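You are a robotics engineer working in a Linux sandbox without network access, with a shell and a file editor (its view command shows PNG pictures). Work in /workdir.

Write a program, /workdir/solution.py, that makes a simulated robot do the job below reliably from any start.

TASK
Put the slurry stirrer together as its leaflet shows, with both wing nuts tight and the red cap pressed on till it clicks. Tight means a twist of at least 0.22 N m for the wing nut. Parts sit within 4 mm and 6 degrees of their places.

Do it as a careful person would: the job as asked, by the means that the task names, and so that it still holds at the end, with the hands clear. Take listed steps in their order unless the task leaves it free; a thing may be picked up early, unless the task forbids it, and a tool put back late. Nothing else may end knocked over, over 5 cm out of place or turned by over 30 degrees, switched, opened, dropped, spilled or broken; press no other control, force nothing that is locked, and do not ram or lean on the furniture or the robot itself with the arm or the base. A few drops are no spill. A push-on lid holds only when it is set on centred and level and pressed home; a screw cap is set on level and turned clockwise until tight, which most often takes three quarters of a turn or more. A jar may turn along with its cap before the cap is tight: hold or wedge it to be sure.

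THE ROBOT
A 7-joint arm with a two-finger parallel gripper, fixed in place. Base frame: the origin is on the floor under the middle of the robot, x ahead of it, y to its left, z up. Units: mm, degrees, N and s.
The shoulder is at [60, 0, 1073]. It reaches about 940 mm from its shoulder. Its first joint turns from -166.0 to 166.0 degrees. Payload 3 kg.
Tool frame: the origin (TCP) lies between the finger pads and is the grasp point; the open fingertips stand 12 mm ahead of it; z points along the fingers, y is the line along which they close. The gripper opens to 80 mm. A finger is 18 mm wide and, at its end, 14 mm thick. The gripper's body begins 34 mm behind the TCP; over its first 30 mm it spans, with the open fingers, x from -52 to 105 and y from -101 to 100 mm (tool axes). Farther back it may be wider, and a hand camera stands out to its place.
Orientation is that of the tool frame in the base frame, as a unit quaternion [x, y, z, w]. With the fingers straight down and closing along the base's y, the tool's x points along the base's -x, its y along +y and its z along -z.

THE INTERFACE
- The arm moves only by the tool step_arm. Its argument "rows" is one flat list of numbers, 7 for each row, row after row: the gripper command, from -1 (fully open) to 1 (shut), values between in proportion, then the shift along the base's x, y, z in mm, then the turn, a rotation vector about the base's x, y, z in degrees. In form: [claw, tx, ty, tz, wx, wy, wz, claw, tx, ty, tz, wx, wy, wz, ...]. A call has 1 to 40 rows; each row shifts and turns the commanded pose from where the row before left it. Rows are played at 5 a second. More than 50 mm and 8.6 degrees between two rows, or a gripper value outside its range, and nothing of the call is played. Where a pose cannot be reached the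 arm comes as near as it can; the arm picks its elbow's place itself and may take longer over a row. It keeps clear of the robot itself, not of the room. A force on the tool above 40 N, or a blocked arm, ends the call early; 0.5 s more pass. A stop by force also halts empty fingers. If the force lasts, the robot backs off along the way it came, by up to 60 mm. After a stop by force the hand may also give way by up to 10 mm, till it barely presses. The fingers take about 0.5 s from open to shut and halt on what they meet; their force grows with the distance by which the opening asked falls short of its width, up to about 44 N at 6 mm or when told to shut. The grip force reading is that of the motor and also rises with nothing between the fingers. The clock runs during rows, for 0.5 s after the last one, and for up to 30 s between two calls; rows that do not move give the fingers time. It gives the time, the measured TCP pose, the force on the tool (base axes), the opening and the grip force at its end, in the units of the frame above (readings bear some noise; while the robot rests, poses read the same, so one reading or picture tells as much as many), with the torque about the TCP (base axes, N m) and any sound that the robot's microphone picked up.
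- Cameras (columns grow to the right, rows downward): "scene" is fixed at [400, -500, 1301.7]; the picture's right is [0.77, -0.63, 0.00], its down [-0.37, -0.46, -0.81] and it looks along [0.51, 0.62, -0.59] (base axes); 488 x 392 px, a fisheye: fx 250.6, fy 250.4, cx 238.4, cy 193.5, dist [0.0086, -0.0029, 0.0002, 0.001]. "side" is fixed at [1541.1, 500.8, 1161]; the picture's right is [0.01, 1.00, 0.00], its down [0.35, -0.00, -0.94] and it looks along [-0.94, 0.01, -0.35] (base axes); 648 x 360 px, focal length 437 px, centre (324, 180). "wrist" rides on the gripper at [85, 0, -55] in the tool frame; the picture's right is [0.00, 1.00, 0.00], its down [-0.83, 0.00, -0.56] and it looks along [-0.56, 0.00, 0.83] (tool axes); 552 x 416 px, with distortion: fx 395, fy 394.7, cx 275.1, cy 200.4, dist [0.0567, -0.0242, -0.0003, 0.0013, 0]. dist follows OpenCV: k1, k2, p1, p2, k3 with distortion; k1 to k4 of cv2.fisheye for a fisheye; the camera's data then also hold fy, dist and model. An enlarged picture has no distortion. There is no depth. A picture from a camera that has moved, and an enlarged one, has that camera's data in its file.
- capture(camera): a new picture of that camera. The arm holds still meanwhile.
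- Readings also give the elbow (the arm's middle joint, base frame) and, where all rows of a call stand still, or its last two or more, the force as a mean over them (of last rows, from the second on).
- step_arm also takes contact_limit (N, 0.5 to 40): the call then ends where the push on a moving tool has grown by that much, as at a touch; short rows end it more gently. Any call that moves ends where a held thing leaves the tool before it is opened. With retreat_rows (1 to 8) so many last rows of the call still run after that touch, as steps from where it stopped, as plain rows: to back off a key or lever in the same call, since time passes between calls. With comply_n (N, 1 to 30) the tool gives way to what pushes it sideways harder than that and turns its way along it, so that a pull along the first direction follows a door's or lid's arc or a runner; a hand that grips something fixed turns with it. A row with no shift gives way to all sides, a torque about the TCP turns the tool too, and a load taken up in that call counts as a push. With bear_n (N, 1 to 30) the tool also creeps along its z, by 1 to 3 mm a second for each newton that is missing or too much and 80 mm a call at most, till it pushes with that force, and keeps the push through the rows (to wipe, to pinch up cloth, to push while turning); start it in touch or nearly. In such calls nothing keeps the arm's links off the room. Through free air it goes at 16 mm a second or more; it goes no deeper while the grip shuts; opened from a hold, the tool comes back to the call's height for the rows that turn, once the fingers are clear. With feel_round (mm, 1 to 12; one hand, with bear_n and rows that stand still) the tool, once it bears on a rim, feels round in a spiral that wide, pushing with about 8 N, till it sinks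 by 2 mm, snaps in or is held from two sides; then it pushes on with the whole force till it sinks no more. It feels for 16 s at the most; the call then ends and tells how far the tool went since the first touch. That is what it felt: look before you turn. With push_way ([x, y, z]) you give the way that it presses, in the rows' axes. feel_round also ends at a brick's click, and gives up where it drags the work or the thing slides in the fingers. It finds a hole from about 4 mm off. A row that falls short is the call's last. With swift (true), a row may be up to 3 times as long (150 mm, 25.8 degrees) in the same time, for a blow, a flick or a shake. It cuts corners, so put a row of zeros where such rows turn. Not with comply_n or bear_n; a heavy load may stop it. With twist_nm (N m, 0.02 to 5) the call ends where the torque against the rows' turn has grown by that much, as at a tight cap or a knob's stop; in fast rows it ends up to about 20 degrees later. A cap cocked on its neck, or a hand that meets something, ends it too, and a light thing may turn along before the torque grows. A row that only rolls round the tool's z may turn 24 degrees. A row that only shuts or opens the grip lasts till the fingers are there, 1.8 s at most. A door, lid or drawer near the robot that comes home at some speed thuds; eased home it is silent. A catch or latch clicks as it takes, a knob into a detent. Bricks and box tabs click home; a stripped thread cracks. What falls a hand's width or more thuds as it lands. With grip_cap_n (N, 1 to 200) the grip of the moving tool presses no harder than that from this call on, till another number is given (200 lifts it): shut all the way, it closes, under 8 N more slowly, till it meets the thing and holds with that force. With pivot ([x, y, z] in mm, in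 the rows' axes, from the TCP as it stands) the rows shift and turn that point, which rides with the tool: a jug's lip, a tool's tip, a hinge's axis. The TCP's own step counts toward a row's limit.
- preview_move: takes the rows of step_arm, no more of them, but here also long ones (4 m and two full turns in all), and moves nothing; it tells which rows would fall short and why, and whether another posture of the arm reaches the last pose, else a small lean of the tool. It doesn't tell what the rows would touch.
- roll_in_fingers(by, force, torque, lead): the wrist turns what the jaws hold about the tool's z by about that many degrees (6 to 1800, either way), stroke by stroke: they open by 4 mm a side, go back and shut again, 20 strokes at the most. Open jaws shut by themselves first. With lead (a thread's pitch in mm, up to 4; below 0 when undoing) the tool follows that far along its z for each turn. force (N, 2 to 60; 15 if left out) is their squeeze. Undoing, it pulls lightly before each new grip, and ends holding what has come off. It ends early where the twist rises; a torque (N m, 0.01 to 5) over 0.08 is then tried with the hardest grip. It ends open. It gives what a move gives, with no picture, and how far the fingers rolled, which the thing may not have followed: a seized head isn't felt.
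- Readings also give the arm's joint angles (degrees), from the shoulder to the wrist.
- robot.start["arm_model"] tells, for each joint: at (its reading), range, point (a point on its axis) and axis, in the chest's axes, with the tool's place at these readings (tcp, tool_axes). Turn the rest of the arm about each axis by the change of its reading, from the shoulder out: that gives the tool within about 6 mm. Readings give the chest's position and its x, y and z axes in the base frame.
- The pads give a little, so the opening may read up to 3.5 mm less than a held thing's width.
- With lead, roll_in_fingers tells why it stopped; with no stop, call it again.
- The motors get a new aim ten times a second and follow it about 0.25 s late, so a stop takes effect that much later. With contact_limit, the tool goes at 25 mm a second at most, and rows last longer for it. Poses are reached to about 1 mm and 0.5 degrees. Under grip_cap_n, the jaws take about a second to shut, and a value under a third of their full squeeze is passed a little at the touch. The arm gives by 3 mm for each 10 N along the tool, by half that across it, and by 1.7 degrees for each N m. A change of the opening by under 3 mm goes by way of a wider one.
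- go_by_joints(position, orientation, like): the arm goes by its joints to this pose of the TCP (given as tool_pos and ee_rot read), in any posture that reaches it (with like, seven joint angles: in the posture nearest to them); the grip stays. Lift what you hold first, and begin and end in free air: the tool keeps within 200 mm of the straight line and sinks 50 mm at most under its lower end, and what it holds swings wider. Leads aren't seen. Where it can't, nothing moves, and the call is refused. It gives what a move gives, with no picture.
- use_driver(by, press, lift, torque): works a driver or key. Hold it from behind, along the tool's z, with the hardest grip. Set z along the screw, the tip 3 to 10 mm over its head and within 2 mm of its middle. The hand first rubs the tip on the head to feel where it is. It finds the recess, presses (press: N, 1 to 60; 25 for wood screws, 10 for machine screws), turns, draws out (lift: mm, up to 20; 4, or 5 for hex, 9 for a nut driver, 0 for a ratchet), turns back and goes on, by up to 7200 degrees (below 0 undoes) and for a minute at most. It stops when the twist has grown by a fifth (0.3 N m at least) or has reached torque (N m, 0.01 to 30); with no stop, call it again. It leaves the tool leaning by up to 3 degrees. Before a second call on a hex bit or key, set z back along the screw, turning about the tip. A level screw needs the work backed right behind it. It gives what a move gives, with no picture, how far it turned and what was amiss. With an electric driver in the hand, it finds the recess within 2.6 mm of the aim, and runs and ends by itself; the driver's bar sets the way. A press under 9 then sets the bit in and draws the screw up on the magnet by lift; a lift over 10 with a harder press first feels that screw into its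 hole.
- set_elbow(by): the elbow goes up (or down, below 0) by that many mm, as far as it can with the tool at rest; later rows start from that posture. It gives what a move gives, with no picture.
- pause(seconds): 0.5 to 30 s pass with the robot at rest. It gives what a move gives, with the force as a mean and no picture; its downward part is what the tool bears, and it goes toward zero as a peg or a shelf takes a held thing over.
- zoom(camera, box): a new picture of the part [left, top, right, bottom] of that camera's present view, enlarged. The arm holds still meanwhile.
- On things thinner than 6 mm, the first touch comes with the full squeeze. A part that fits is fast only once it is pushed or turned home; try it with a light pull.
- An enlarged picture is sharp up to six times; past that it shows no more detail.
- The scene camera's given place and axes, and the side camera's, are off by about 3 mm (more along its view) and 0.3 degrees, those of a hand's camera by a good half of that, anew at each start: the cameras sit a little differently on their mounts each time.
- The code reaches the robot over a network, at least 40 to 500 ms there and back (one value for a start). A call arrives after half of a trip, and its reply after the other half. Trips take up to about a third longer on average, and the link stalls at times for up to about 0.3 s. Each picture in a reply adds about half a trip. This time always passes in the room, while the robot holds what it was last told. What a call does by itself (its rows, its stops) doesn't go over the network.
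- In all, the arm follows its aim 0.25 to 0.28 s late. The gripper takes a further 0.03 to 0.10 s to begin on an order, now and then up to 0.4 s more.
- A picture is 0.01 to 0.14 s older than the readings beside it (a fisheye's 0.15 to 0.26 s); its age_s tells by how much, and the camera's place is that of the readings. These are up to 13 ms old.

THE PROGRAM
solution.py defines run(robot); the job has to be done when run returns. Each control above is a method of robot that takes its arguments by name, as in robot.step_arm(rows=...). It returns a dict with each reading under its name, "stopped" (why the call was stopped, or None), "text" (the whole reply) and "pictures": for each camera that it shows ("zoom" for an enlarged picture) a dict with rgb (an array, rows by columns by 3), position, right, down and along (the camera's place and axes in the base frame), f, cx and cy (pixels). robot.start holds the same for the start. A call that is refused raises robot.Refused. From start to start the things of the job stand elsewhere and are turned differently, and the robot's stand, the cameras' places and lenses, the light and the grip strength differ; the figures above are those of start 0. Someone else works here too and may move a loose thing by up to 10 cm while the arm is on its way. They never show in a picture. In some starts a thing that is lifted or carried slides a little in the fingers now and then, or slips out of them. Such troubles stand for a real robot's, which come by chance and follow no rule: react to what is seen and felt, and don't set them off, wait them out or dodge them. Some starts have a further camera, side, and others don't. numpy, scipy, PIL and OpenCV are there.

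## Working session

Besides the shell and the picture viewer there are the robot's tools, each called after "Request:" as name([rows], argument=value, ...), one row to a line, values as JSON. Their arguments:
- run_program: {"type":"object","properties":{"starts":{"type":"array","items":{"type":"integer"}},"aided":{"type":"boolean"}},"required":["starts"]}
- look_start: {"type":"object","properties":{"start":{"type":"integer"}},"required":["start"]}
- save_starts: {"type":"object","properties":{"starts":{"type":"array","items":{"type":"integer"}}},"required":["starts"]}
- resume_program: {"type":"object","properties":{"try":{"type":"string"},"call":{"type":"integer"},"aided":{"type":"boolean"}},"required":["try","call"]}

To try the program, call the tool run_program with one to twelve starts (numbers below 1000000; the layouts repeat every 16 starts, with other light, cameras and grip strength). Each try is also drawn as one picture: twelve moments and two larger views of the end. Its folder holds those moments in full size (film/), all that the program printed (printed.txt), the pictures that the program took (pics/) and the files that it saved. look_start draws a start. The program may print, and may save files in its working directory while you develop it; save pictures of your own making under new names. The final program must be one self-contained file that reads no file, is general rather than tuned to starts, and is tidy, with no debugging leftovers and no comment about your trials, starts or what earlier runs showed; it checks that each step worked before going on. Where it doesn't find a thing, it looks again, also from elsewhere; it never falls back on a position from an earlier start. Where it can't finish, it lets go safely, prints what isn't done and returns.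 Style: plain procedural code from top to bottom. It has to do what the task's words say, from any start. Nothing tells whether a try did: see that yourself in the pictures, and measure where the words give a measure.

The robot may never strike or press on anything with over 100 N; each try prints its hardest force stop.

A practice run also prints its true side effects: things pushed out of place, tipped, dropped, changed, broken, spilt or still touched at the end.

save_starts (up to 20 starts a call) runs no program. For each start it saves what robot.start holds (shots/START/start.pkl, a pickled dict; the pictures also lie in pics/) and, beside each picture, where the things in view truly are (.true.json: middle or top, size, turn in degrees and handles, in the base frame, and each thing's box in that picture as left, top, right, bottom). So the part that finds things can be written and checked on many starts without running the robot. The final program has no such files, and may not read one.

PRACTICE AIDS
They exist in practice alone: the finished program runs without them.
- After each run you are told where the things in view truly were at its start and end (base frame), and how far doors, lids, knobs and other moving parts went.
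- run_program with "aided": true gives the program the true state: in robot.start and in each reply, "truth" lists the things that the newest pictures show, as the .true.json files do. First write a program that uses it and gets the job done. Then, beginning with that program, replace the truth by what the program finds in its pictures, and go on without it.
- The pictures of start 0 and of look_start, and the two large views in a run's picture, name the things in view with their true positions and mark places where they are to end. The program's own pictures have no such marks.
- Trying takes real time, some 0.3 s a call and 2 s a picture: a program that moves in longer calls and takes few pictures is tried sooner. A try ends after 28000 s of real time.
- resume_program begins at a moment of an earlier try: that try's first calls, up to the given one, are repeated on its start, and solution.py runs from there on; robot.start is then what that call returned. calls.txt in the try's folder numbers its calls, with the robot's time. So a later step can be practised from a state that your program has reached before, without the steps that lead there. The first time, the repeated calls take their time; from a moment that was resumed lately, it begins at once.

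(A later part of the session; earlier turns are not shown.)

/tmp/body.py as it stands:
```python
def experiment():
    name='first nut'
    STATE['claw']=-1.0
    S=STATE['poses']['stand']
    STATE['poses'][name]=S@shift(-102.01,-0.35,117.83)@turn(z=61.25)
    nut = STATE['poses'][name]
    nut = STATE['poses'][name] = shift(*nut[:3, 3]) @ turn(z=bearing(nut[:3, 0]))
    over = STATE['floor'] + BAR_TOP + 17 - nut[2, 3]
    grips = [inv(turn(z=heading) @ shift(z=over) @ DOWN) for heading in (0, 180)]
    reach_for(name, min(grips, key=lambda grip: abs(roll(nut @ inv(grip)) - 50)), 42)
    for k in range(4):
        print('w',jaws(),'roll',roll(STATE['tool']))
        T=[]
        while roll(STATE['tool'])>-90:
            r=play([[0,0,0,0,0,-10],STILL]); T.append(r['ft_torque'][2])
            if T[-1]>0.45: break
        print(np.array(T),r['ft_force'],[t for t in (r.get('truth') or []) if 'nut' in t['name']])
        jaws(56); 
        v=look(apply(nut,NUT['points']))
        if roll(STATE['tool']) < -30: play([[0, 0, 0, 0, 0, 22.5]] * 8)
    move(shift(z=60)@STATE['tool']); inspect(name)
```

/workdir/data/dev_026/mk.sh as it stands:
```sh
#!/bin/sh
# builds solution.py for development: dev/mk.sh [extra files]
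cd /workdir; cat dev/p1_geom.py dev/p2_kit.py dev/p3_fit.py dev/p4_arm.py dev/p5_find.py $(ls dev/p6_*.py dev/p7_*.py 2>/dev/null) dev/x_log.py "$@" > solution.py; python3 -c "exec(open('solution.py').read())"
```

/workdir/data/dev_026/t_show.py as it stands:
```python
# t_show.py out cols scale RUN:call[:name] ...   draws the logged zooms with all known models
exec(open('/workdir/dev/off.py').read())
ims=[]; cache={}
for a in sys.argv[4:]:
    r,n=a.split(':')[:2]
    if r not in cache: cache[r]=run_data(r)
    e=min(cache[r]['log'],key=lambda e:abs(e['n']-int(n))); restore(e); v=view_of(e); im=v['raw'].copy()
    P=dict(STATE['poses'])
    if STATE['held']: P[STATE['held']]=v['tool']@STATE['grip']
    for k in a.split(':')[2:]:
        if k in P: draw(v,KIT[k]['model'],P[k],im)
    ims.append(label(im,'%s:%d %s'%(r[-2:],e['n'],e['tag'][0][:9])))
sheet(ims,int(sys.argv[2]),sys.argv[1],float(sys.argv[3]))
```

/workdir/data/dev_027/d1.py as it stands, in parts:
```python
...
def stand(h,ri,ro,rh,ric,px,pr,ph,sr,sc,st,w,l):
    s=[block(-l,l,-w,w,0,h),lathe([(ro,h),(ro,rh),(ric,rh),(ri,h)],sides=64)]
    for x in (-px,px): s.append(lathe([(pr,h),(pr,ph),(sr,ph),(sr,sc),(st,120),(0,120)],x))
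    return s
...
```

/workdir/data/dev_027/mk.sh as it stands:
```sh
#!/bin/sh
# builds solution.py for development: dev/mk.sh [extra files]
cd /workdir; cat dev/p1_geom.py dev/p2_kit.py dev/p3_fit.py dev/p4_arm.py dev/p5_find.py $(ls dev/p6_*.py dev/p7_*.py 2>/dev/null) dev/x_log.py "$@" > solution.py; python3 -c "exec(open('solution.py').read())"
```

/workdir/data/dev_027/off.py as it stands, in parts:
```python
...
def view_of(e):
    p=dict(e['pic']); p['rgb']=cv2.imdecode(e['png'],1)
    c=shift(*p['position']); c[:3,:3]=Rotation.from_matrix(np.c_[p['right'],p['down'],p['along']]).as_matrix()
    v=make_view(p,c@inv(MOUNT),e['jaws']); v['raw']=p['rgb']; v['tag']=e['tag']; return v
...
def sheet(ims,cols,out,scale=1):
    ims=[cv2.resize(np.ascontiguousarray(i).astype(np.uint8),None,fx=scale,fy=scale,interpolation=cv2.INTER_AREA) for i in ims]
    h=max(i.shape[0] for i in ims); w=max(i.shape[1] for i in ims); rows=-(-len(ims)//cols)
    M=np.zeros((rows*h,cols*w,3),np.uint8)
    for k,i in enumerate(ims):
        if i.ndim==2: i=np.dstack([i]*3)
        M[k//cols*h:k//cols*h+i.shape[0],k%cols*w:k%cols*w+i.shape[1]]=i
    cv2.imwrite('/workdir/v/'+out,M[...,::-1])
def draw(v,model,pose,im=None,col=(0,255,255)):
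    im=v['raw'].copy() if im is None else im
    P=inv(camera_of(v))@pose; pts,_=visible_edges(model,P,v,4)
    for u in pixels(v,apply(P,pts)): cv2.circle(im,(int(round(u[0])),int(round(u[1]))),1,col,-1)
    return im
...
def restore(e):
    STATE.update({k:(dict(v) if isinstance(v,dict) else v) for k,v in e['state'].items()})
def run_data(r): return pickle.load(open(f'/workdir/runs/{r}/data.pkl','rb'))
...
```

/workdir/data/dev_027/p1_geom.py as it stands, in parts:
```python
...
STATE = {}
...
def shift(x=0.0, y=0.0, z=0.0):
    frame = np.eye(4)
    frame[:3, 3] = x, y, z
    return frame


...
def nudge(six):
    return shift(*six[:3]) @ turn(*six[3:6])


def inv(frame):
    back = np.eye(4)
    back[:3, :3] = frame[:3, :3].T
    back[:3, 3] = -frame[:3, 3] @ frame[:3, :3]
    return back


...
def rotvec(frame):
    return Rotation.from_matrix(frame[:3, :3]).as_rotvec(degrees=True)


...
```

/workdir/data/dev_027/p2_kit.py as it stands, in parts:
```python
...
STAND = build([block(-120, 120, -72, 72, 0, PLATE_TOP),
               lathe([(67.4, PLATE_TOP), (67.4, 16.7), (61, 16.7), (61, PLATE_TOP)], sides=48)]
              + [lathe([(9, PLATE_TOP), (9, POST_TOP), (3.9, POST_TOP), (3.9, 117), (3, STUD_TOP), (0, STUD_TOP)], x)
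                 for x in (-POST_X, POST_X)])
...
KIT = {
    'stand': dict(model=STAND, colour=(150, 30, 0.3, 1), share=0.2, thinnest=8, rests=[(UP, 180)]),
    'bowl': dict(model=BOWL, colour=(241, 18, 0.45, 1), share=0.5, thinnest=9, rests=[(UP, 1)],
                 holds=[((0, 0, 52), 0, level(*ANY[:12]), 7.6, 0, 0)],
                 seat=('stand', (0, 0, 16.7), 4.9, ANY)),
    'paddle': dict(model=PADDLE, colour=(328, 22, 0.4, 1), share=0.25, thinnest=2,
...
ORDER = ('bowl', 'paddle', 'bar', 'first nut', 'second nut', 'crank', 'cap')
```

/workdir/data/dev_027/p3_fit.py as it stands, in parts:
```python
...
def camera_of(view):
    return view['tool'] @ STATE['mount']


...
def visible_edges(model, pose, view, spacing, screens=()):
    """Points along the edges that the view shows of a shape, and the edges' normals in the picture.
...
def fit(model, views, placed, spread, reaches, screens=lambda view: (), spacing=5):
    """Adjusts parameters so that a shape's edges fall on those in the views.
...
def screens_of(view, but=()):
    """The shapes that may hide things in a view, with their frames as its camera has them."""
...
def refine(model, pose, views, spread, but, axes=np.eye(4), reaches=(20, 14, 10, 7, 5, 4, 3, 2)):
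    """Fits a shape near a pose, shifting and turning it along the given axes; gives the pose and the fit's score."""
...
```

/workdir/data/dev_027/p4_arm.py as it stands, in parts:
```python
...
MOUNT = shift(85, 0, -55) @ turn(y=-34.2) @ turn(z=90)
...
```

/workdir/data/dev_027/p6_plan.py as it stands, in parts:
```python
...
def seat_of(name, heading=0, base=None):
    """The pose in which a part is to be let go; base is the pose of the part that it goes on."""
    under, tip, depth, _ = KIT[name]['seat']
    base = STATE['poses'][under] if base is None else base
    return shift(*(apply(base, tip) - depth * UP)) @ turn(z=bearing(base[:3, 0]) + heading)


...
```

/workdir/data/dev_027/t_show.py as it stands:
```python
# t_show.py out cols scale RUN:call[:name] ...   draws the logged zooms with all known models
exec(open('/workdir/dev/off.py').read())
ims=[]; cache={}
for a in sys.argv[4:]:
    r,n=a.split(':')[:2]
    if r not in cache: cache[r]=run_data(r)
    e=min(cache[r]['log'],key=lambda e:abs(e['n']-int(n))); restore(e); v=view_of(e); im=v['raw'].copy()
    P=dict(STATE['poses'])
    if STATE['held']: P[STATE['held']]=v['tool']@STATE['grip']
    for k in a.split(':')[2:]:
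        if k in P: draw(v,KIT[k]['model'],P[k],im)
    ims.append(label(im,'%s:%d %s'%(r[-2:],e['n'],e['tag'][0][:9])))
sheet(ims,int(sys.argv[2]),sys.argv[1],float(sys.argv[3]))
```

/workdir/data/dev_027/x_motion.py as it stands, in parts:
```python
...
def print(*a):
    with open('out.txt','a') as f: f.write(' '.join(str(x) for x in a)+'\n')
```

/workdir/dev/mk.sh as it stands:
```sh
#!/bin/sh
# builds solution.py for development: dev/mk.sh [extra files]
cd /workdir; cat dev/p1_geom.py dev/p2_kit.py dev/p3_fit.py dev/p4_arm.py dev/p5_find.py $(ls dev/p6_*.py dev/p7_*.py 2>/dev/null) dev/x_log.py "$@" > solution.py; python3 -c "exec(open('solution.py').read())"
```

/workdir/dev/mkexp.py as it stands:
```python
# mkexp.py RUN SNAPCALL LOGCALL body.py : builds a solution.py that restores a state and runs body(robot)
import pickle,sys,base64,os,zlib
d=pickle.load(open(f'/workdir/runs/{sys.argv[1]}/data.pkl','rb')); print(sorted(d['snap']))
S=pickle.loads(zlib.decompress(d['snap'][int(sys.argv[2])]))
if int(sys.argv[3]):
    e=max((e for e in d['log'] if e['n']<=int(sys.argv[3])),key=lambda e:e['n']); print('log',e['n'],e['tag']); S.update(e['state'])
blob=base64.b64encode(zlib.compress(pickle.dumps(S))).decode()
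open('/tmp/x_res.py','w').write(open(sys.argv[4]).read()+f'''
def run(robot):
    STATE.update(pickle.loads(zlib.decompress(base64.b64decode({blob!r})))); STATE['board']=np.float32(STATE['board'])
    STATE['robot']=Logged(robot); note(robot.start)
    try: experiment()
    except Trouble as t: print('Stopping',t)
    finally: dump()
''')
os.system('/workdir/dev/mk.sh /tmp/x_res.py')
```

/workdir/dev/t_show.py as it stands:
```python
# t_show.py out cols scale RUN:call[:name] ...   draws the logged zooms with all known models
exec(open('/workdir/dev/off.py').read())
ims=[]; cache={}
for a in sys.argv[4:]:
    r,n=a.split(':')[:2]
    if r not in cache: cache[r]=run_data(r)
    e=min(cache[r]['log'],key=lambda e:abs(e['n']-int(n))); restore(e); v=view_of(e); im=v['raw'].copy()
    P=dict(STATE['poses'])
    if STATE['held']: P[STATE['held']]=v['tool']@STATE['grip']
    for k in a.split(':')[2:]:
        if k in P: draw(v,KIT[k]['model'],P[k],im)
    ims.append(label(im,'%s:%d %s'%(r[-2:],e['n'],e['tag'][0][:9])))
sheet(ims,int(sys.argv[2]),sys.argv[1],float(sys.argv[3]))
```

```bash
cd /workdir; cut -c1-330 runs/028_start34/out.txt | grep -v "^ *[0-9]* *[0-9]*     [a-z]"
```

```text
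   4  459 first nut before the grasp [-0.72 -0.26 -0.39  0.27 -0.18 -0.47] score 0.57
   6  463 first nut reached, off by [-0.14 -0.35  0.42  0.23 -0.3  -0.03] [-0.1, -0.9, 0.1]
   7  464 w 17.00 roll 83.32
  25  482 [-0.03  0.02  0.03  0.03 -0.02 -0.01  0.03  0.06 -0.03  0.06  0.    0.04  0.02  0.    0.   -0.05 -0.01  0.02] [2.1, -0.8, -2.6] [{'name': 'wing nut', 'centre': [150.0, 542.0, 772.0], 'size': [42.0, 18.0, 26.0], 'yaw': 156.0, 'tilt': 0, 'foot_top_z': [759.0, 785.0]}, {'name': 'wing nut', 'centre': [304.0, 583.0, 889.0],
  29  488 w 17.10 roll 83.35
  47  505 [-0.02  0.09  0.03  0.02  0.01 -0.02  0.01  0.06 -0.01  0.03 -0.01  0.    0.01 -0.02  0.01  0.02  0.    0.02] [-1.6, -2.6, 1.9] [{'name': 'wing nut', 'centre': [150.0, 542.0, 772.0], 'size': [42.0, 18.0, 26.0], 'yaw': 156.0, 'tilt': 0, 'foot_top_z': [759.0, 785.0]}, {'name': 'wing nut', 'centre': [304.0, 583.0, 889.0],
  51  509 w 17.30 roll 83.31
  69  527 [ 0.04  0.    0.03 -0.05 -0.02 -0.05 -0.03 -0.02 -0.04 -0.04 -0.02 -0.05 -0.01 -0.02 -0.05 -0.01  0.04  0.04] [2.4, -4.0, -3.9] [{'name': 'wing nut', 'centre': [150.0, 542.0, 772.0], 'size': [42.0, 18.0, 26.0], 'yaw': 156.0, 'tilt': 0, 'foot_top_z': [759.0, 785.0]}, {'name': 'wing nut', 'centre': [304.0, 583.0, 888.0],
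  73  534 w 17.00 roll 83.40
  91  552 [-0.03 -0.02  0.01  0.   -0.01 -0.02  0.   -0.02 -0.05  0.01 -0.01 -0.04  0.   -0.05  0.02  0.   -0.01 -0.04] [-1.5, -1.1, -3.5] [{'name': 'wing nut', 'centre': [150.0, 542.0, 772.0], 'size': [42.0, 18.0, 26.0], 'yaw': 156.0, 'tilt': 0, 'foot_top_z': [759.0, 785.0]}, {'name': 'wing nut', 'centre': [304.0, 583.0, 887.0]
 102  568 stand [-0.51  0.16 -0.02  0.   -0.    0.02] score 0.62
 102  568 first nut inspected at [-102.2    -0.11  114.84] tilt 0.73 yaw 60.68 score 0.55
```

```bash
cd /workdir; grep -h " base " runs/02[0-7]*/out.txt | sed 's/  */ /g' | awk '{print}' | sort -k3,4 -s | cut -c1-110 | awk '{k=$3; if($3=="first"||$3=="second")k="nut"; s[k]=s[k]" "$NF"("$(NF-2)")"} END{for(k in s)print k,s[k]}'; grep -H "cap base\|crank base" runs/02[0-7]*/out.txt | sed 's/  */ /g' | cut -c6-130
```

```text
cap  0.38(]) 0.35(0.14]) 0.39(0.28]) 0.40(-0.03]) 0.41(-0.11]) 0.46(154) 0.43(153) 0.38(157) 0.34(154) 0.27(163)
nut  0.63(]) 0.58(]) 0.56(0.02]) 0.58(0.18]) 0.63(0.06]) 0.69(0.16]) 0.62(0.07]) 0.57(0.17]) 0.53(78) 0.55(76) 0.63(75) 0.68(75) 0.50(76) 0.52(77) 0.56(77) 0.44(78) 0.66(]) 0.73(0.17]) 0.65(-0.34]) 0.68(-0.15]) 0.71(-0.12]) 0.71(-0.19]) 0.71(82) 0.63(81) 0.66(84) 0.71(78) 0.59(82) 0.60(78) 0.68(81) 0.32(86)
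crank  0.47(-0.01]) 0.52(0.46]) 0.51(0.51]) 0.00(0.]) 0.00(0.]) 0.54(0.44]) 0.47(0.81])
paddle  0.51(0.21]) 0.48(0.01]) 0.46(]) 0.54(0.14]) 0.58(0.01]) 0.51(-0.07]) 0.49(0.08]) 0.52(]) 0.43(-0.05]) 0.48(321) 0.46(477) 0.52(473) 0.54(574) 0.46(465) 0.49(471) 0.49(475) 0.51(474) 0.43(488)
bowl  0.44(195) 0.50(178) 0.52(225) 0.43(200) 0.45(229) 0.42(195)
bar  0.83(0.05]) 0.83(-0.03]) 0.83(0.04]) 0.83(0.14]) 0.00(0.]) 0.00(0.]) 0.00(0.]) 0.00(0.]) 0.00(0.]) 0.00(0.]) 0.00(0.]) 0.00(0.]) 0.70(0.04]) 0.81(0.09]) 0.00(0.]) 0.00(0.]) 0.68(0.14]) 0.60(]) 0.56(368)
020_start7/out.txt: 418 706 crank base paddle [-0.1 -0.17 0.11 0. 0. -0.01] score 0.47
020_start7/out.txt: 449 757 cap base paddle [ 0.13 -0.18 -0.05 0. 0. 0.3 ] score 0.38
021_start35/out.txt: 458 839 crank base paddle [-0.17 -0.81 -0.01 0. 0. 0.46] score 0.52
021_start35/out.txt: 488 894 cap base paddle [-0.31 -0.16 0.04 0. 0. 0.14] score 0.35
021_start41/out.txt: 893 1155 crank base paddle [-0.72 0.32 0.01 0. 0. 0.51] score 0.51
021_start41/out.txt: 923 1203 cap base paddle [ 0.64 -0.35 -0.05 0. 0. 0.28] score 0.39
021_start42/out.txt: 790 1008 crank base paddle [0. 0. 0. 0. 0. 0.] score 0.00
021_start42/out.txt: 905 1241 crank base paddle [0. 0. 0. 0. 0. 0.] score 0.00
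021_start43/out.txt: 642 1164 crank base paddle [-0.04 0.87 0. 0. 0. 0.44] score 0.54
021_start43/out.txt: 670 1218 cap base paddle [ 0.51 0.16 0.05 0. 0. -0.03] score 0.40
021_start46/out.txt: 435 750 crank base paddle [ 0.37 -0.03 -0.05 0. 0. 0.81] score 0.47
021_start46/out.txt: 465 804 cap base paddle [ 0.38 -0.17 -0.02 0. 0. -0.11] score 0.41
026_start37/out.txt: 452 837 cap base paddle [ 0.41 -0.1 -0.01 0. 0. -0.24] 154 score 0.46
026_start42/out.txt: 532 907 cap base paddle [ 0.18 -0.4 0.01 0. 0. 0.3 ] 153 score 0.43
027_start36/out.txt: 574 1092 cap base paddle [ 0.37 0.59 0.06 0. 0. -0.25] 157 score 0.38
027_start38/out.txt: 850 1698 cap base paddle [ 0.19 0.25 0.05 0. 0. -0.01] 154 score 0.34
027_start40/out.txt: 739 1414 cap base paddle [ 1.08 0.08 -0.01 0. 0. -0.25] 163 score 0.27
```

```bash
cd /workdir; grep -h " insert " runs/02[0-7]*/out.txt | sed 's/  */ /g; s/\[ /[/g' | awk '{k=$3; if($3=="first"||$3=="second")k="nut"; for(i=1;i<=NF;i++) if($i=="short") v=$(i+1); o=($0~/insert \[0. 0.\]/)?"":"*"; s[k]=s[k]" "o v} END{for(k in s)print k,s[k]}'
```

```text
cap  0.13 -0.96 0.37 0.21 0.10 0.23 -0.53 0.50 -0.17 -1.12
nut  0.65 0.24 1.81 -0.54 0.17 -0.43 0.59 -0.05 -0.24 -0.43 -0.05 -0.16 1.28 0.90 -0.28 0.47 0.46 0.46 0.35 -0.24 0.04 1.21 0.22 0.20 0.78 0.64 -0.35 0.28 0.27 0.17
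crank  -0.19 -3.12 -0.62 2.36 -3.28 -1.21 -0.75 0.15 -0.62 -1.85
paddle  2.13 2.71 1.05 1.19 1.63 2.09 1.73 2.34 1.84 2.11 1.27 0.98 1.62 2.22 3.47 *3.27 *3.27 *3.57 *3.47 *3.37 *3.47 *3.57 *3.27 *3.57 *3.57 *3.67 *3.57 2.52 1.71 1.75
bowl  -1.37 2.09 0.76 -0.25 -0.85 0.60 0.23 0.18 2.54 -0.09 -0.86 0.21 -0.03 0.11 0.09 0.63
bar  -0.37 0.08 -1.00 -0.34 -0.76 21.23 *-0.27 -0.05 0.24 -0.42 0.49 -0.08 21.51 *20.31 *19.21 *22.51 *20.81 *22.61 *7.41 *8.71 *9.81 *9.11 *6.41 *8.91 *-0.29 -0.50 20.29 *21.49 *20.29 *22.79 *0.09 -0.36 9.30 *-0.10
```

```bash
cd /workdir; python3 dev/t_show.py a.png 3 0.8 027_start40:739:paddle:crank 027_start38:850:paddle:crank 026_start37:452:paddle:crank 027_start40:536:stand:bar 027_start36:377:stand:bar 027_start36:574:paddle:crank
```

```text
(no output)
```

View /workdir/v/a.png

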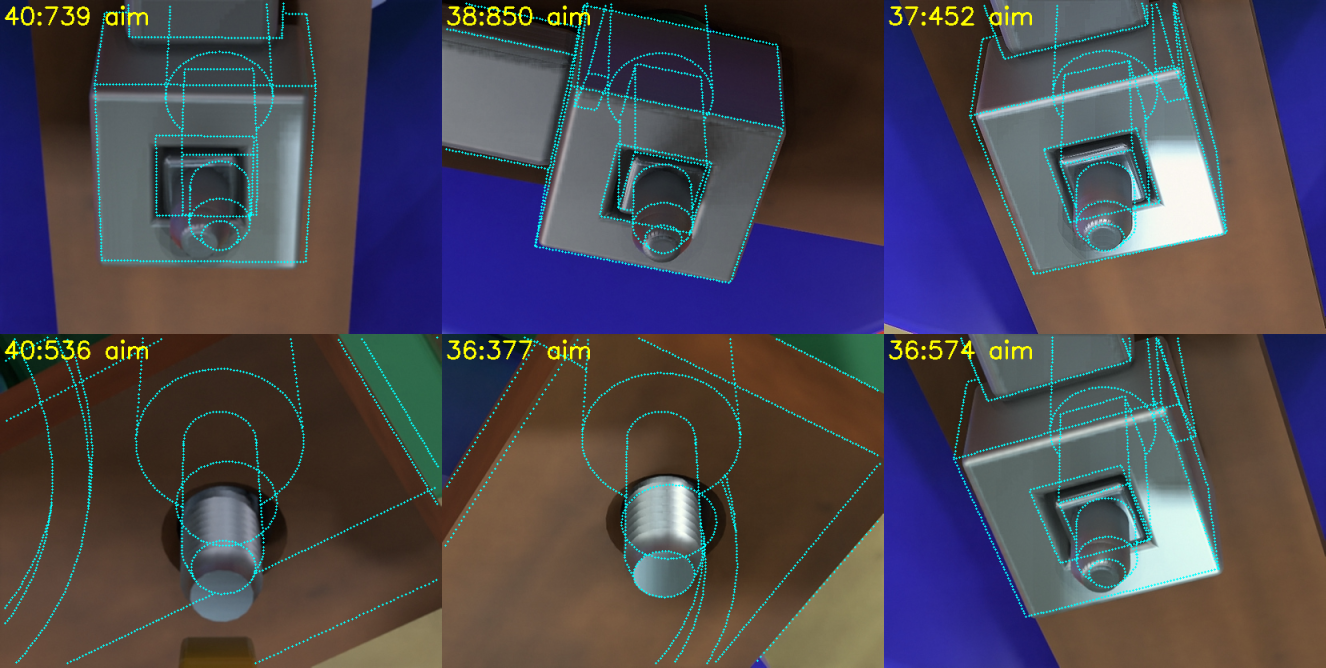

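```bash
cd /workdir; cat > /tmp/t.py <<'E'
exec(open('/workdir/dev/off.py').read())
for r in ('026_start37','026_start42','027_start36','027_start38','027_start40'):
    d=run_data(r)
    for e in d['log']:
        if e['tag'][0]!='aim': continue
        restore(e); name=STATE['held']; v=view_of(e)
        under=KIT[name]['seat'][0]; model=KIT[under]['model']; base=STATE['poses'][under]
        n=len(visible_edges(model, inv(camera_of(v)) @ base, v, 5, screens_of(v, [under]))[0])
        if n<=70 or name in ORDER[:3]: continue
        out=[]
        for reaches in ((20,14,10,7,5,4,3,2),(44,30,20,14,10,7,5,4,3,2)):
            seen,score=refine(model,base,[v],(2,2,0.3,0.1,0.1,1),[under],reaches=reaches)
            out.append('%.2f %s'%(score,(seat_of(name,0,seen)-seat_of(name,0))[:3,3]))
        far=[refine(model,shift(x,y)@base,[v],(2,2,0.3,0.1,0.1,1),[under],reaches=reaches)[1] for x,y in((12,0),(0,12),(-9,-9))]
        print(r[-2:],e['n'],name,n,*out,np.array(far))
E
python3 /tmp/t.py
```

```text
37 195 first nut 75 0.64 [-0.16 -0.61  0.04] 0.65 [-0.16 -0.61  0.04] [0.19 0.05 0.09]
37 299 second nut 84 0.66 [-0.57 -0.6  -0.02] 0.66 [-0.57 -0.6  -0.02] [0.2  0.03 0.06]
37 452 cap 154 0.45 [ 0.41 -0.1  -0.02] 0.45 [ 0.41 -0.1  -0.02] [0.21 0.1  0.22]
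42 214 first nut 75 0.67 [-0.12 -0.05  0.06] 0.68 [-0.13 -0.05  0.06] [0.21 0.06 0.1 ]
42 348 second nut 78 0.71 [-0.01 -0.37  0.06] 0.71 [-0.02 -0.37  0.06] [0.08 0.06 0.08]
42 532 cap 153 0.43 [ 0.18 -0.4   0.01] 0.43 [ 0.18 -0.4   0.01] [0.14 0.13 0.07]
36 236 first nut 77 0.51 [-0.8  -0.87  0.12] 0.52 [-0.81 -0.87  0.11] [0.09 0.07 0.12]
36 377 second nut 78 0.61 [0.05 0.04 0.13] 0.61 [0.05 0.04 0.13] [0.08 0.05 0.08]
36 574 cap 157 0.39 [0.38 0.58 0.02] 0.40 [0.39 0.57 0.02] [0.17 0.11 0.08]
38 192 first nut 77 0.57 [-0.44  0.2   0.06] 0.57 [-0.46  0.2   0.04] [0.08 0.08 0.11]
38 364 second nut 81 0.69 [-0.31  0.02  0.09] 0.69 [-0.31  0.02  0.09] [0.05 0.06 0.1 ]
38 850 cap 154 0.33 [0.19 0.25 0.05] 0.33 [0.19 0.25 0.05] [0.13 0.13 0.06]
40 318 first nut 78 0.43 [-1.55  0.88  0.04] 0.43 [-1.54  0.88  0.04] [0.06 0.12 0.09]
40 536 second nut 86 0.32 [-1.13  0.86  0.01] 0.60 [-2.67  1.66  0.15] [0.07 0.02 0.07]
40 739 cap 163 0.27 [ 1.08  0.09 -0.01] 0.25 [1.37 0.07 0.02] [0.08 0.06 0.14]
```

```bash
cd /workdir; grep -n "calibrated\| stand \[" runs/027_start40/out.txt | cut -c1-130 | head -30; awk '$1>=60 && $1<=90' runs/027_start40/out.txt | cut -c1-130;  awk '$1>=400 && $1<=530' runs/027_start40/out.txt | grep "nut" | grep -v "    first" | cut -c1-130; python3 dev/t_show.py a.png 3 0.8 027_start40:67 027_start40:69 027_start40:71:"first nut" 027_start40:73:"first nut" 027_start40:446 027_start40:448
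```

```text
2:   5    8 find stand [561.56 387.92 760.  ] True
3:  29   41 calibrated [-0.4  -3.15  8.52 -0.01  0.    0.36 -1.93  3.53 -8.14  0.36  0.24 -0.28] 0.33
61: 171  361 bowl base stand [ 0.37 -0.41  0.15  0.    0.    0.65] 195 score 0.42
64: 186  381 stand [ 0.05  0.22 -0.01 -0.   -0.    0.05] score 0.58
79: 220  442 stand [ 0.21  0.22 -0.01 -0.   -0.    0.01] score 0.59
90: 235  472 bar base stand [-0.76  0.95 -0.07  0.    0.    0.04] 368 score 0.56
95: 252  497 stand [ 0.23 -0.17  0.   -0.   -0.    0.01] score 0.61
106: 272  540 stand [-0.05  0.11 -0.01 -0.   -0.    0.01] score 0.61
121: 318  635 first nut base stand [-1.55  0.88  0.04  0.    0.    0.39] 78 score 0.44
127: 338  663 stand [-1.02 -0.65 -0.01 -0.   -0.    0.35] score 0.62
148: 420  800 stand [ 0.2   0.86 -0.01 -0.    0.   -0.18] score 0.61
184: 536 1048 second nut base stand [-1.14  0.86  0.02  0.    0.   -0.62] 86 score 0.32
190: 556 1076 stand [ 0.04 -0.1   0.   -0.    0.    0.03] score 0.60
212: 637 1214 stand [-0.7  -0.64  0.01 -0.    0.   -0.32] score 0.60
229: 670 1275 stand [-0.07  0.18  0.   -0.    0.   -0.  ] score 0.60
247: 693 1322 stand [ 0.   -0.16 -0.01 -0.    0.   -0.02] score 0.61
270: 760 1442 stand [ 0.18 -0.22  0.01 -0.    0.    0.01] score 0.61
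  61   91 paddle score 0.62 colour True
  61   91 find paddle [630.69 175.14 772.72] True
  65  101 bar score 0.63 colour True
  65  101 find bar [410.86 410.83 772.72] True
  69  112 first nut score 0.48 colour True
  69  112 find first nut [405.45 646.83 772.72] True
  73  124 second nut score 0.34 colour True
  73  124 find second nut [393.24 691.44 772.72] False
  75  132 find second nut [444.91 744.39 772.72] False
  77  135 find second nut [356.91 745.38 772.72] False
  79  141 find second nut [599.03 172.12 772.72] False
  81  147 find second nut [325.68 772.62 772.72] False
  83  155 find second nut [ 575.18 -303.31  772.72] False
  85  163 find second nut [332.38 736.53 772.72] False
  87  169    crank colour 0.00 0.26
  87  169    crank colour 0.00 0.26
  87  169    crank colour 0.00 0.26
  87  169    crank colour 0.10 0.84
  87  169    crank colour 0.00 0.24
  87  169    crank colour 0.10 0.84
  87  169    crank colour 0.10 0.84
  87  169    crank colour 0.12 0.55
  87  169    crank colour 0.18 0.41
  87  169    crank colour 0.03 1.31
  87  169    crank colour 0.19 0.41
  87  169    crank colour 0.03 1.27
  87  169    crank colour 0.18 0.41
  89  173    crank colour 0.00 0.26
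  89  173 crank score 0.45 colour True
  89  173    crank colour 0.00 0.26
  89  173 find crank [458.35 261.09 772.72] True
 420  800 first nut inspected at [-101.69   -0.4   111.02] tilt 0.33 yaw -47.93 score 0.56
 420  800 DONE first nut
 448  844 second nut score 0.35 colour True
 448  844 find second nut [392.74 694.9  772.68] False
 450  852 find second nut [343.62 743.18 772.68] False
 450  852 find second nut [707.04 740.6  772.68] False
 452  856 find second nut [525.68 746.84 772.68] False
 452  856 find second nut [658.26 745.93 772.68] False
 454  860 find second nut [418.77 740.73 772.68] False
 456  864 find second nut [480.08 748.5  772.68] False
 456  864 find second nut [614.46 751.03 772.68] False
 480  908 second nut score 0.34 colour True
 480  908 find second nut [395.97 704.83 772.68] False
 482  917 find second nut [548.99 748.07 772.68] False
 484  924 find second nut [266.19 180.7  772.68] False
 486  929 find second nut [348.56 747.12 772.68] False
 486  929 find second nut [640.42 755.98 772.68] False
 486  929 find second nut [1086.88  947.38  772.68] False
 488  933 find second nut [452.35 749.37 772.68] False
 490  938 find second nut [266.72 273.65 772.68] False
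 510  969 find second nut [585.82 751.97 772.68] False
 514  982 second nut score 0.55 colour True
 514  982 find second nut [395.42 703.19 772.68] True
 515  982 second nut hold 18 [-1.  0. 15.] cost 52.50 doubt 0 pick [  8.  -1. 267.] place [ -4.  -6. 151.] at [102.   0. 118.] til
 519 1013 second nut before the grasp [-2.05  1.9  -1.86  0.27  0.55 -0.29] score 0.58
 525 1029 second nut reached, off by [ 0.38 -1.46 -3.22  0.09 -0.18 -0.51] [0.1, 0.3, -0.7]
 526 1030 second nut grasp width 17.40 of 18 force 13.20 [0.8, -0.3, -0.4]
 528 1033 second nut lifted 16.90 28.00
```

View /workdir/v/a.png

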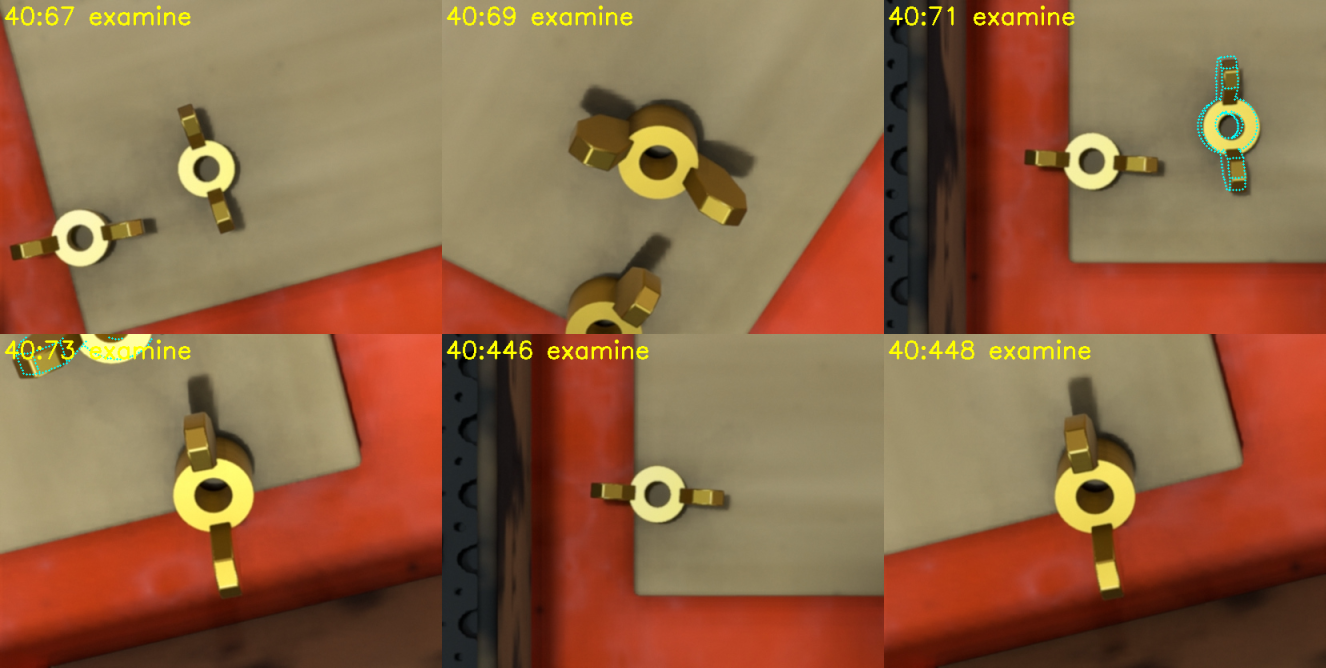

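```bash
cd /workdir; grep -H "calibrated" runs/0[12]*/out.txt | sed 's/  */ /g' | cut -c6-150; cat > /tmp/t.py <<'E'
exec(open('/workdir/dev/off.py').read())
d=run_data('027_start40')
E=[e for e in d['log'] if e['tag'][0]=='calibrate']; restore(E[0]); views=[view_of(e) for e in E]; stand=STATE['poses']['stand']
print(len(views),stand[:3,3]); print([t for t in d['seen'] if 'stand' in t['name']])
def go(stand,mount,reaches,views=views):
    STATE['mount']=mount
    values, score = fit(STAND, views, lambda v, view: inv(view['tool'] @ mount @ nudge(v[6:])) @ stand @ nudge(v),
                        (5, 5, 5, 0.01, 0.01, 3, 3, 3, 3, 0.3, 0.3, 0.3), reaches, screens_of_hand)
    return stand@nudge(values),mount@nudge(values[6:]),score
s,m=stand,MOUNT
for k in range(3):
    t=time.time(); s,m,score=go(s,m,(25, 18, 12, 8, 5, 4, 3, 2, 2)); print(s[:3,3],(inv(MOUNT)@m)[:3,3],rotvec(inv(MOUNT)@m),score,time.time()-t)
    if k==0:
        STATE['mount']=m; sheet([draw(v,STAND,s) for v in views],5,'a.png',0.6)
s,m,score=go(stand,MOUNT,(25, 18, 12, 8, 5, 4, 3, 2, 2),views[::3]); print('wide',s[:3,3],(inv(MOUNT)@m)[:3,3],rotvec(inv(MOUNT)@m),score)
s,m,score=go(s,m,(25, 18, 12, 8, 5, 4, 3, 2, 2)); print(s[:3,3],(inv(MOUNT)@m)[:3,3],rotvec(inv(MOUNT)@m),score)
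E
python3 /tmp/t.py
```

```text
014_start0/out.txt: 35 calibrated [ 1.8 -0.56 3.84 0.02 0.02 -0.15 0.8 0.39 -5.31 0.09 -0.2 0.09] 0.49
014_start10/out.txt: 32 calibrated [ 0.38 -0.85 1.51 0.01 0.01 0.01 -0.54 0.71 -2.39 0.1 0.17 0.03] 0.52
014_start12/out.txt: 31 calibrated [ 0.45 0.68 -2.38 -0. -0.02 0.04 -1.75 1.11 3.4 0.1 0.23 0.1 ] 0.55
016_start17/out.txt: 25 29 calibrated [ 1.99 1.17 -1.59 0.02 0.03 -0.03 -0.64 0.5 2.7 -0.04 -0.15 -0.01] 0.55
016_start18/out.txt: 25 33 calibrated [ 0.61 -1.22 0.75 -0. -0.01 -0.09 -0.31 0.78 -1.81 0.17 -0.15 0.04] 0.57
016_start19/out.txt: 25 37 calibrated [ 0.92 -0.25 -0.65 -0. 0.01 0.06 0.16 -0.01 1.1 0.16 -0.01 -0.13] 0.54
016_start20/out.txt: 27 37 calibrated [-1.88 0.28 -1.84 -0.01 -0. -0.34 1.79 -2.57 2.14 -0.02 -0.23 0.44] 0.31
016_start21/out.txt: 25 47 calibrated [-0.55 1.86 -2.38 0.01 0.02 -0.63 -2.54 0.7 -0.95 0.2 0.04 -0. ] 0.55
016_start22/out.txt: 25 34 calibrated [ 0.1 -2.11 0.98 0.01 0.03 -0.08 -0.54 -1.23 -1.68 -0.01 -0.13 0.05] 0.53
016_start23/out.txt: 25 27 calibrated [-1.58 -2.49 0.33 0. -0. 0.26 -1.92 0.1 -1.22 0.3 0.17 -0.2 ] 0.48
016_start24/out.txt: 27 44 calibrated [-0.6 -0.2 0.35 -0.01 -0. -0.07 -0.1 1.05 -0.22 0.1 0.07 0.11] 0.56
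016_start25/out.txt: 25 33 calibrated [-1.71 1.16 -0.58 0.02 -0.01 -0.04 -0.45 -0.2 0.21 -0.23 -0.09 0.08] 0.52
016_start27/out.txt: 31 52 calibrated [ 1.87 2.97 0.05 -0.01 -0.01 0.02 -0.81 -2.58 -0.15 0.07 -0. 0.05] 0.54
016_start29/out.txt: 25 28 calibrated [ 0.27 0.32 0.76 -0. 0.02 -0.12 0.29 1.73 -0.27 0.22 -0.03 0.16] 0.51
016_start30/out.txt: 25 26 calibrated [ 0.46 0.67 -0.54 -0. 0. 0.27 -0.56 0.84 0.97 0.11 0.13 -0.3 ] 0.52
018_start6/out.txt: 30 37 calibrated [-0.09 -3.67 1.37 0.01 0.01 -0.3 0.62 0.73 -2.53 0.4 -0.4 0.2 ] 0.51
018_start7/out.txt: 30 40 calibrated [ 0.54 -0.99 -2.9 0. 0.03 -0.14 -0.17 -0.21 3.63 0.18 -0.08 0.09] 0.56
020_start7/out.txt: 30 40 calibrated [ 0.55 -0.79 -3.34 0. 0.03 -0.09 -0.4 -0.5 4.03 0.16 -0.02 0.03] 0.52
021_start32/out.txt: 30 58 calibrated [ 0.9 -0.12 -1.64 0.02 0.01 -0.2 0.58 -1.92 0.66 -0.05 -0.1 0.11] 0.54
021_start33/out.txt: 30 43 calibrated [-0.61 -0.56 0.5 0.01 -0. 0.06 0.05 -0.76 -0.6 -0.03 0.1 0.01] 0.55
021_start35/out.txt: 30 46 calibrated [-0.34 -0.95 -0.31 0.01 -0. -0.16 1.15 -0.28 -0.02 0.02 -0.07 0.17] 0.52
021_start37/out.txt: 33 58 calibrated [-0.42 -0.75 -0.42 0.01 -0. -0.23 -0.52 -1.18 0.3 -0.1 0.2 0.18] 0.56
021_start41/out.txt: 30 45 calibrated [ 0.09 2.78 -3.03 0.01 0.02 0.23 -1.97 -0.23 2.07 0.01 -0.02 -0.21] 0.53
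021_start42/out.txt: 30 46 calibrated [ 2.15 0.09 0.73 0.02 0.01 0.06 -1.05 -0.96 -4.1 0.12 0.02 0.03] 0.54
021_start43/out.txt: 30 48 calibrated [-2.13 -1.62 -0.32 -0.01 -0.01 -0.04 0.66 0.77 1.01 -0.18 -0.01 0.08] 0.57
021_start46/out.txt: 39 69 calibrated [ 0.54 -2.23 1.65 0.02 -0. 0.09 1.27 0.48 -2.63 0.1 0.15 -0.02] 0.57
026_start32/out.txt: 30 57 calibrated [ 0.86 -0.14 -1.2 0.02 0.01 -0.06 0.43 -1.94 0.55 -0.06 -0.07 -0.05] 0.52
026_start33/out.txt: 30 42 calibrated [-0.59 -0.54 0.23 0.01 0.01 -0. 0.08 -0.85 -0.19 -0.04 0.09 0.03] 0.57
026_start37/out.txt: 33 58 calibrated [-0.26 -0.72 -0.54 0.01 0.01 -0.28 -0.32 -1.2 0.4 -0.12 0.18 0.28] 0.57
026_start42/out.txt: 30 46 calibrated [ 2.09 0.13 0.32 0.01 0.01 0.2 -1.7 -1.37 -4.02 0.06 0.13 -0.09] 0.54
027_start34/out.txt: 31 42 calibrated [ 1.53 1.07 -0.37 0.01 0.01 -0.35 0.36 1.94 1.7 0.16 -0.16 0.32] 0.53
027_start36/out.txt: 29 44 calibrated [ 3.49 0.2 1.51 0. -0.01 -0.4 -0.44 1.89 0.03 -0.08 -0.3 0.28] 0.45
027_start38/out.txt: 29 42 calibrated [ 0.25 -1.4 2.06 0. -0.02 -0.2 0.38 -1.24 -3.15 -0.2 -0.29 0.09] 0.55
027_start40/out.txt: 29 41 calibrated [-0.4 -3.15 8.52 -0.01 0. 0.36 -1.93 3.53 -8.14 0.36 0.24 -0.28] 0.33
15 [581.41 393.77 754.2 ]
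[{'name': 'stirrer stand', 'centre': [578.0, 395.0, 819.0], 'size': [240.0, 144.0, 120.0], 'yaw': -90.0, 'tilt': 0, 'foot_top_z': [759.0, 879.0]}, {'name': 'stirrer stand', 'centre': [577.0, 395.0, 819.0], 'size': [240.0, 144.0, 120.0], 'yaw': -90.0, 'tilt': 0, 'foot_top_z': [759.0, 879.0]}]
[578.29 394.16 762.76] [-2.06  3.59 -8.15] [ 0.37  0.27 -0.31] 0.3344617357517105 0.5603032112121582
[577.71 394.39 758.36] [-0.55 -0.47 -4.86] [ 0.16 -0.03  0.1 ] 0.4977382570147888 0.5472235679626465
[577.7  394.44 758.54] [ 0.45 -0.39 -5.01] [ 0.15 -0.21  0.39] 0.5013831242190802 0.5651321411132812
wide [577.87 394.48 758.51] [-0.41 -0.65 -5.42] [ 0.12 -0.03 -0.  ] 0.5424230812089985
[577.68 394.44 758.55] [ 0.46 -0.41 -5.02] [ 0.15 -0.21  0.39] 0.500872955575767
```

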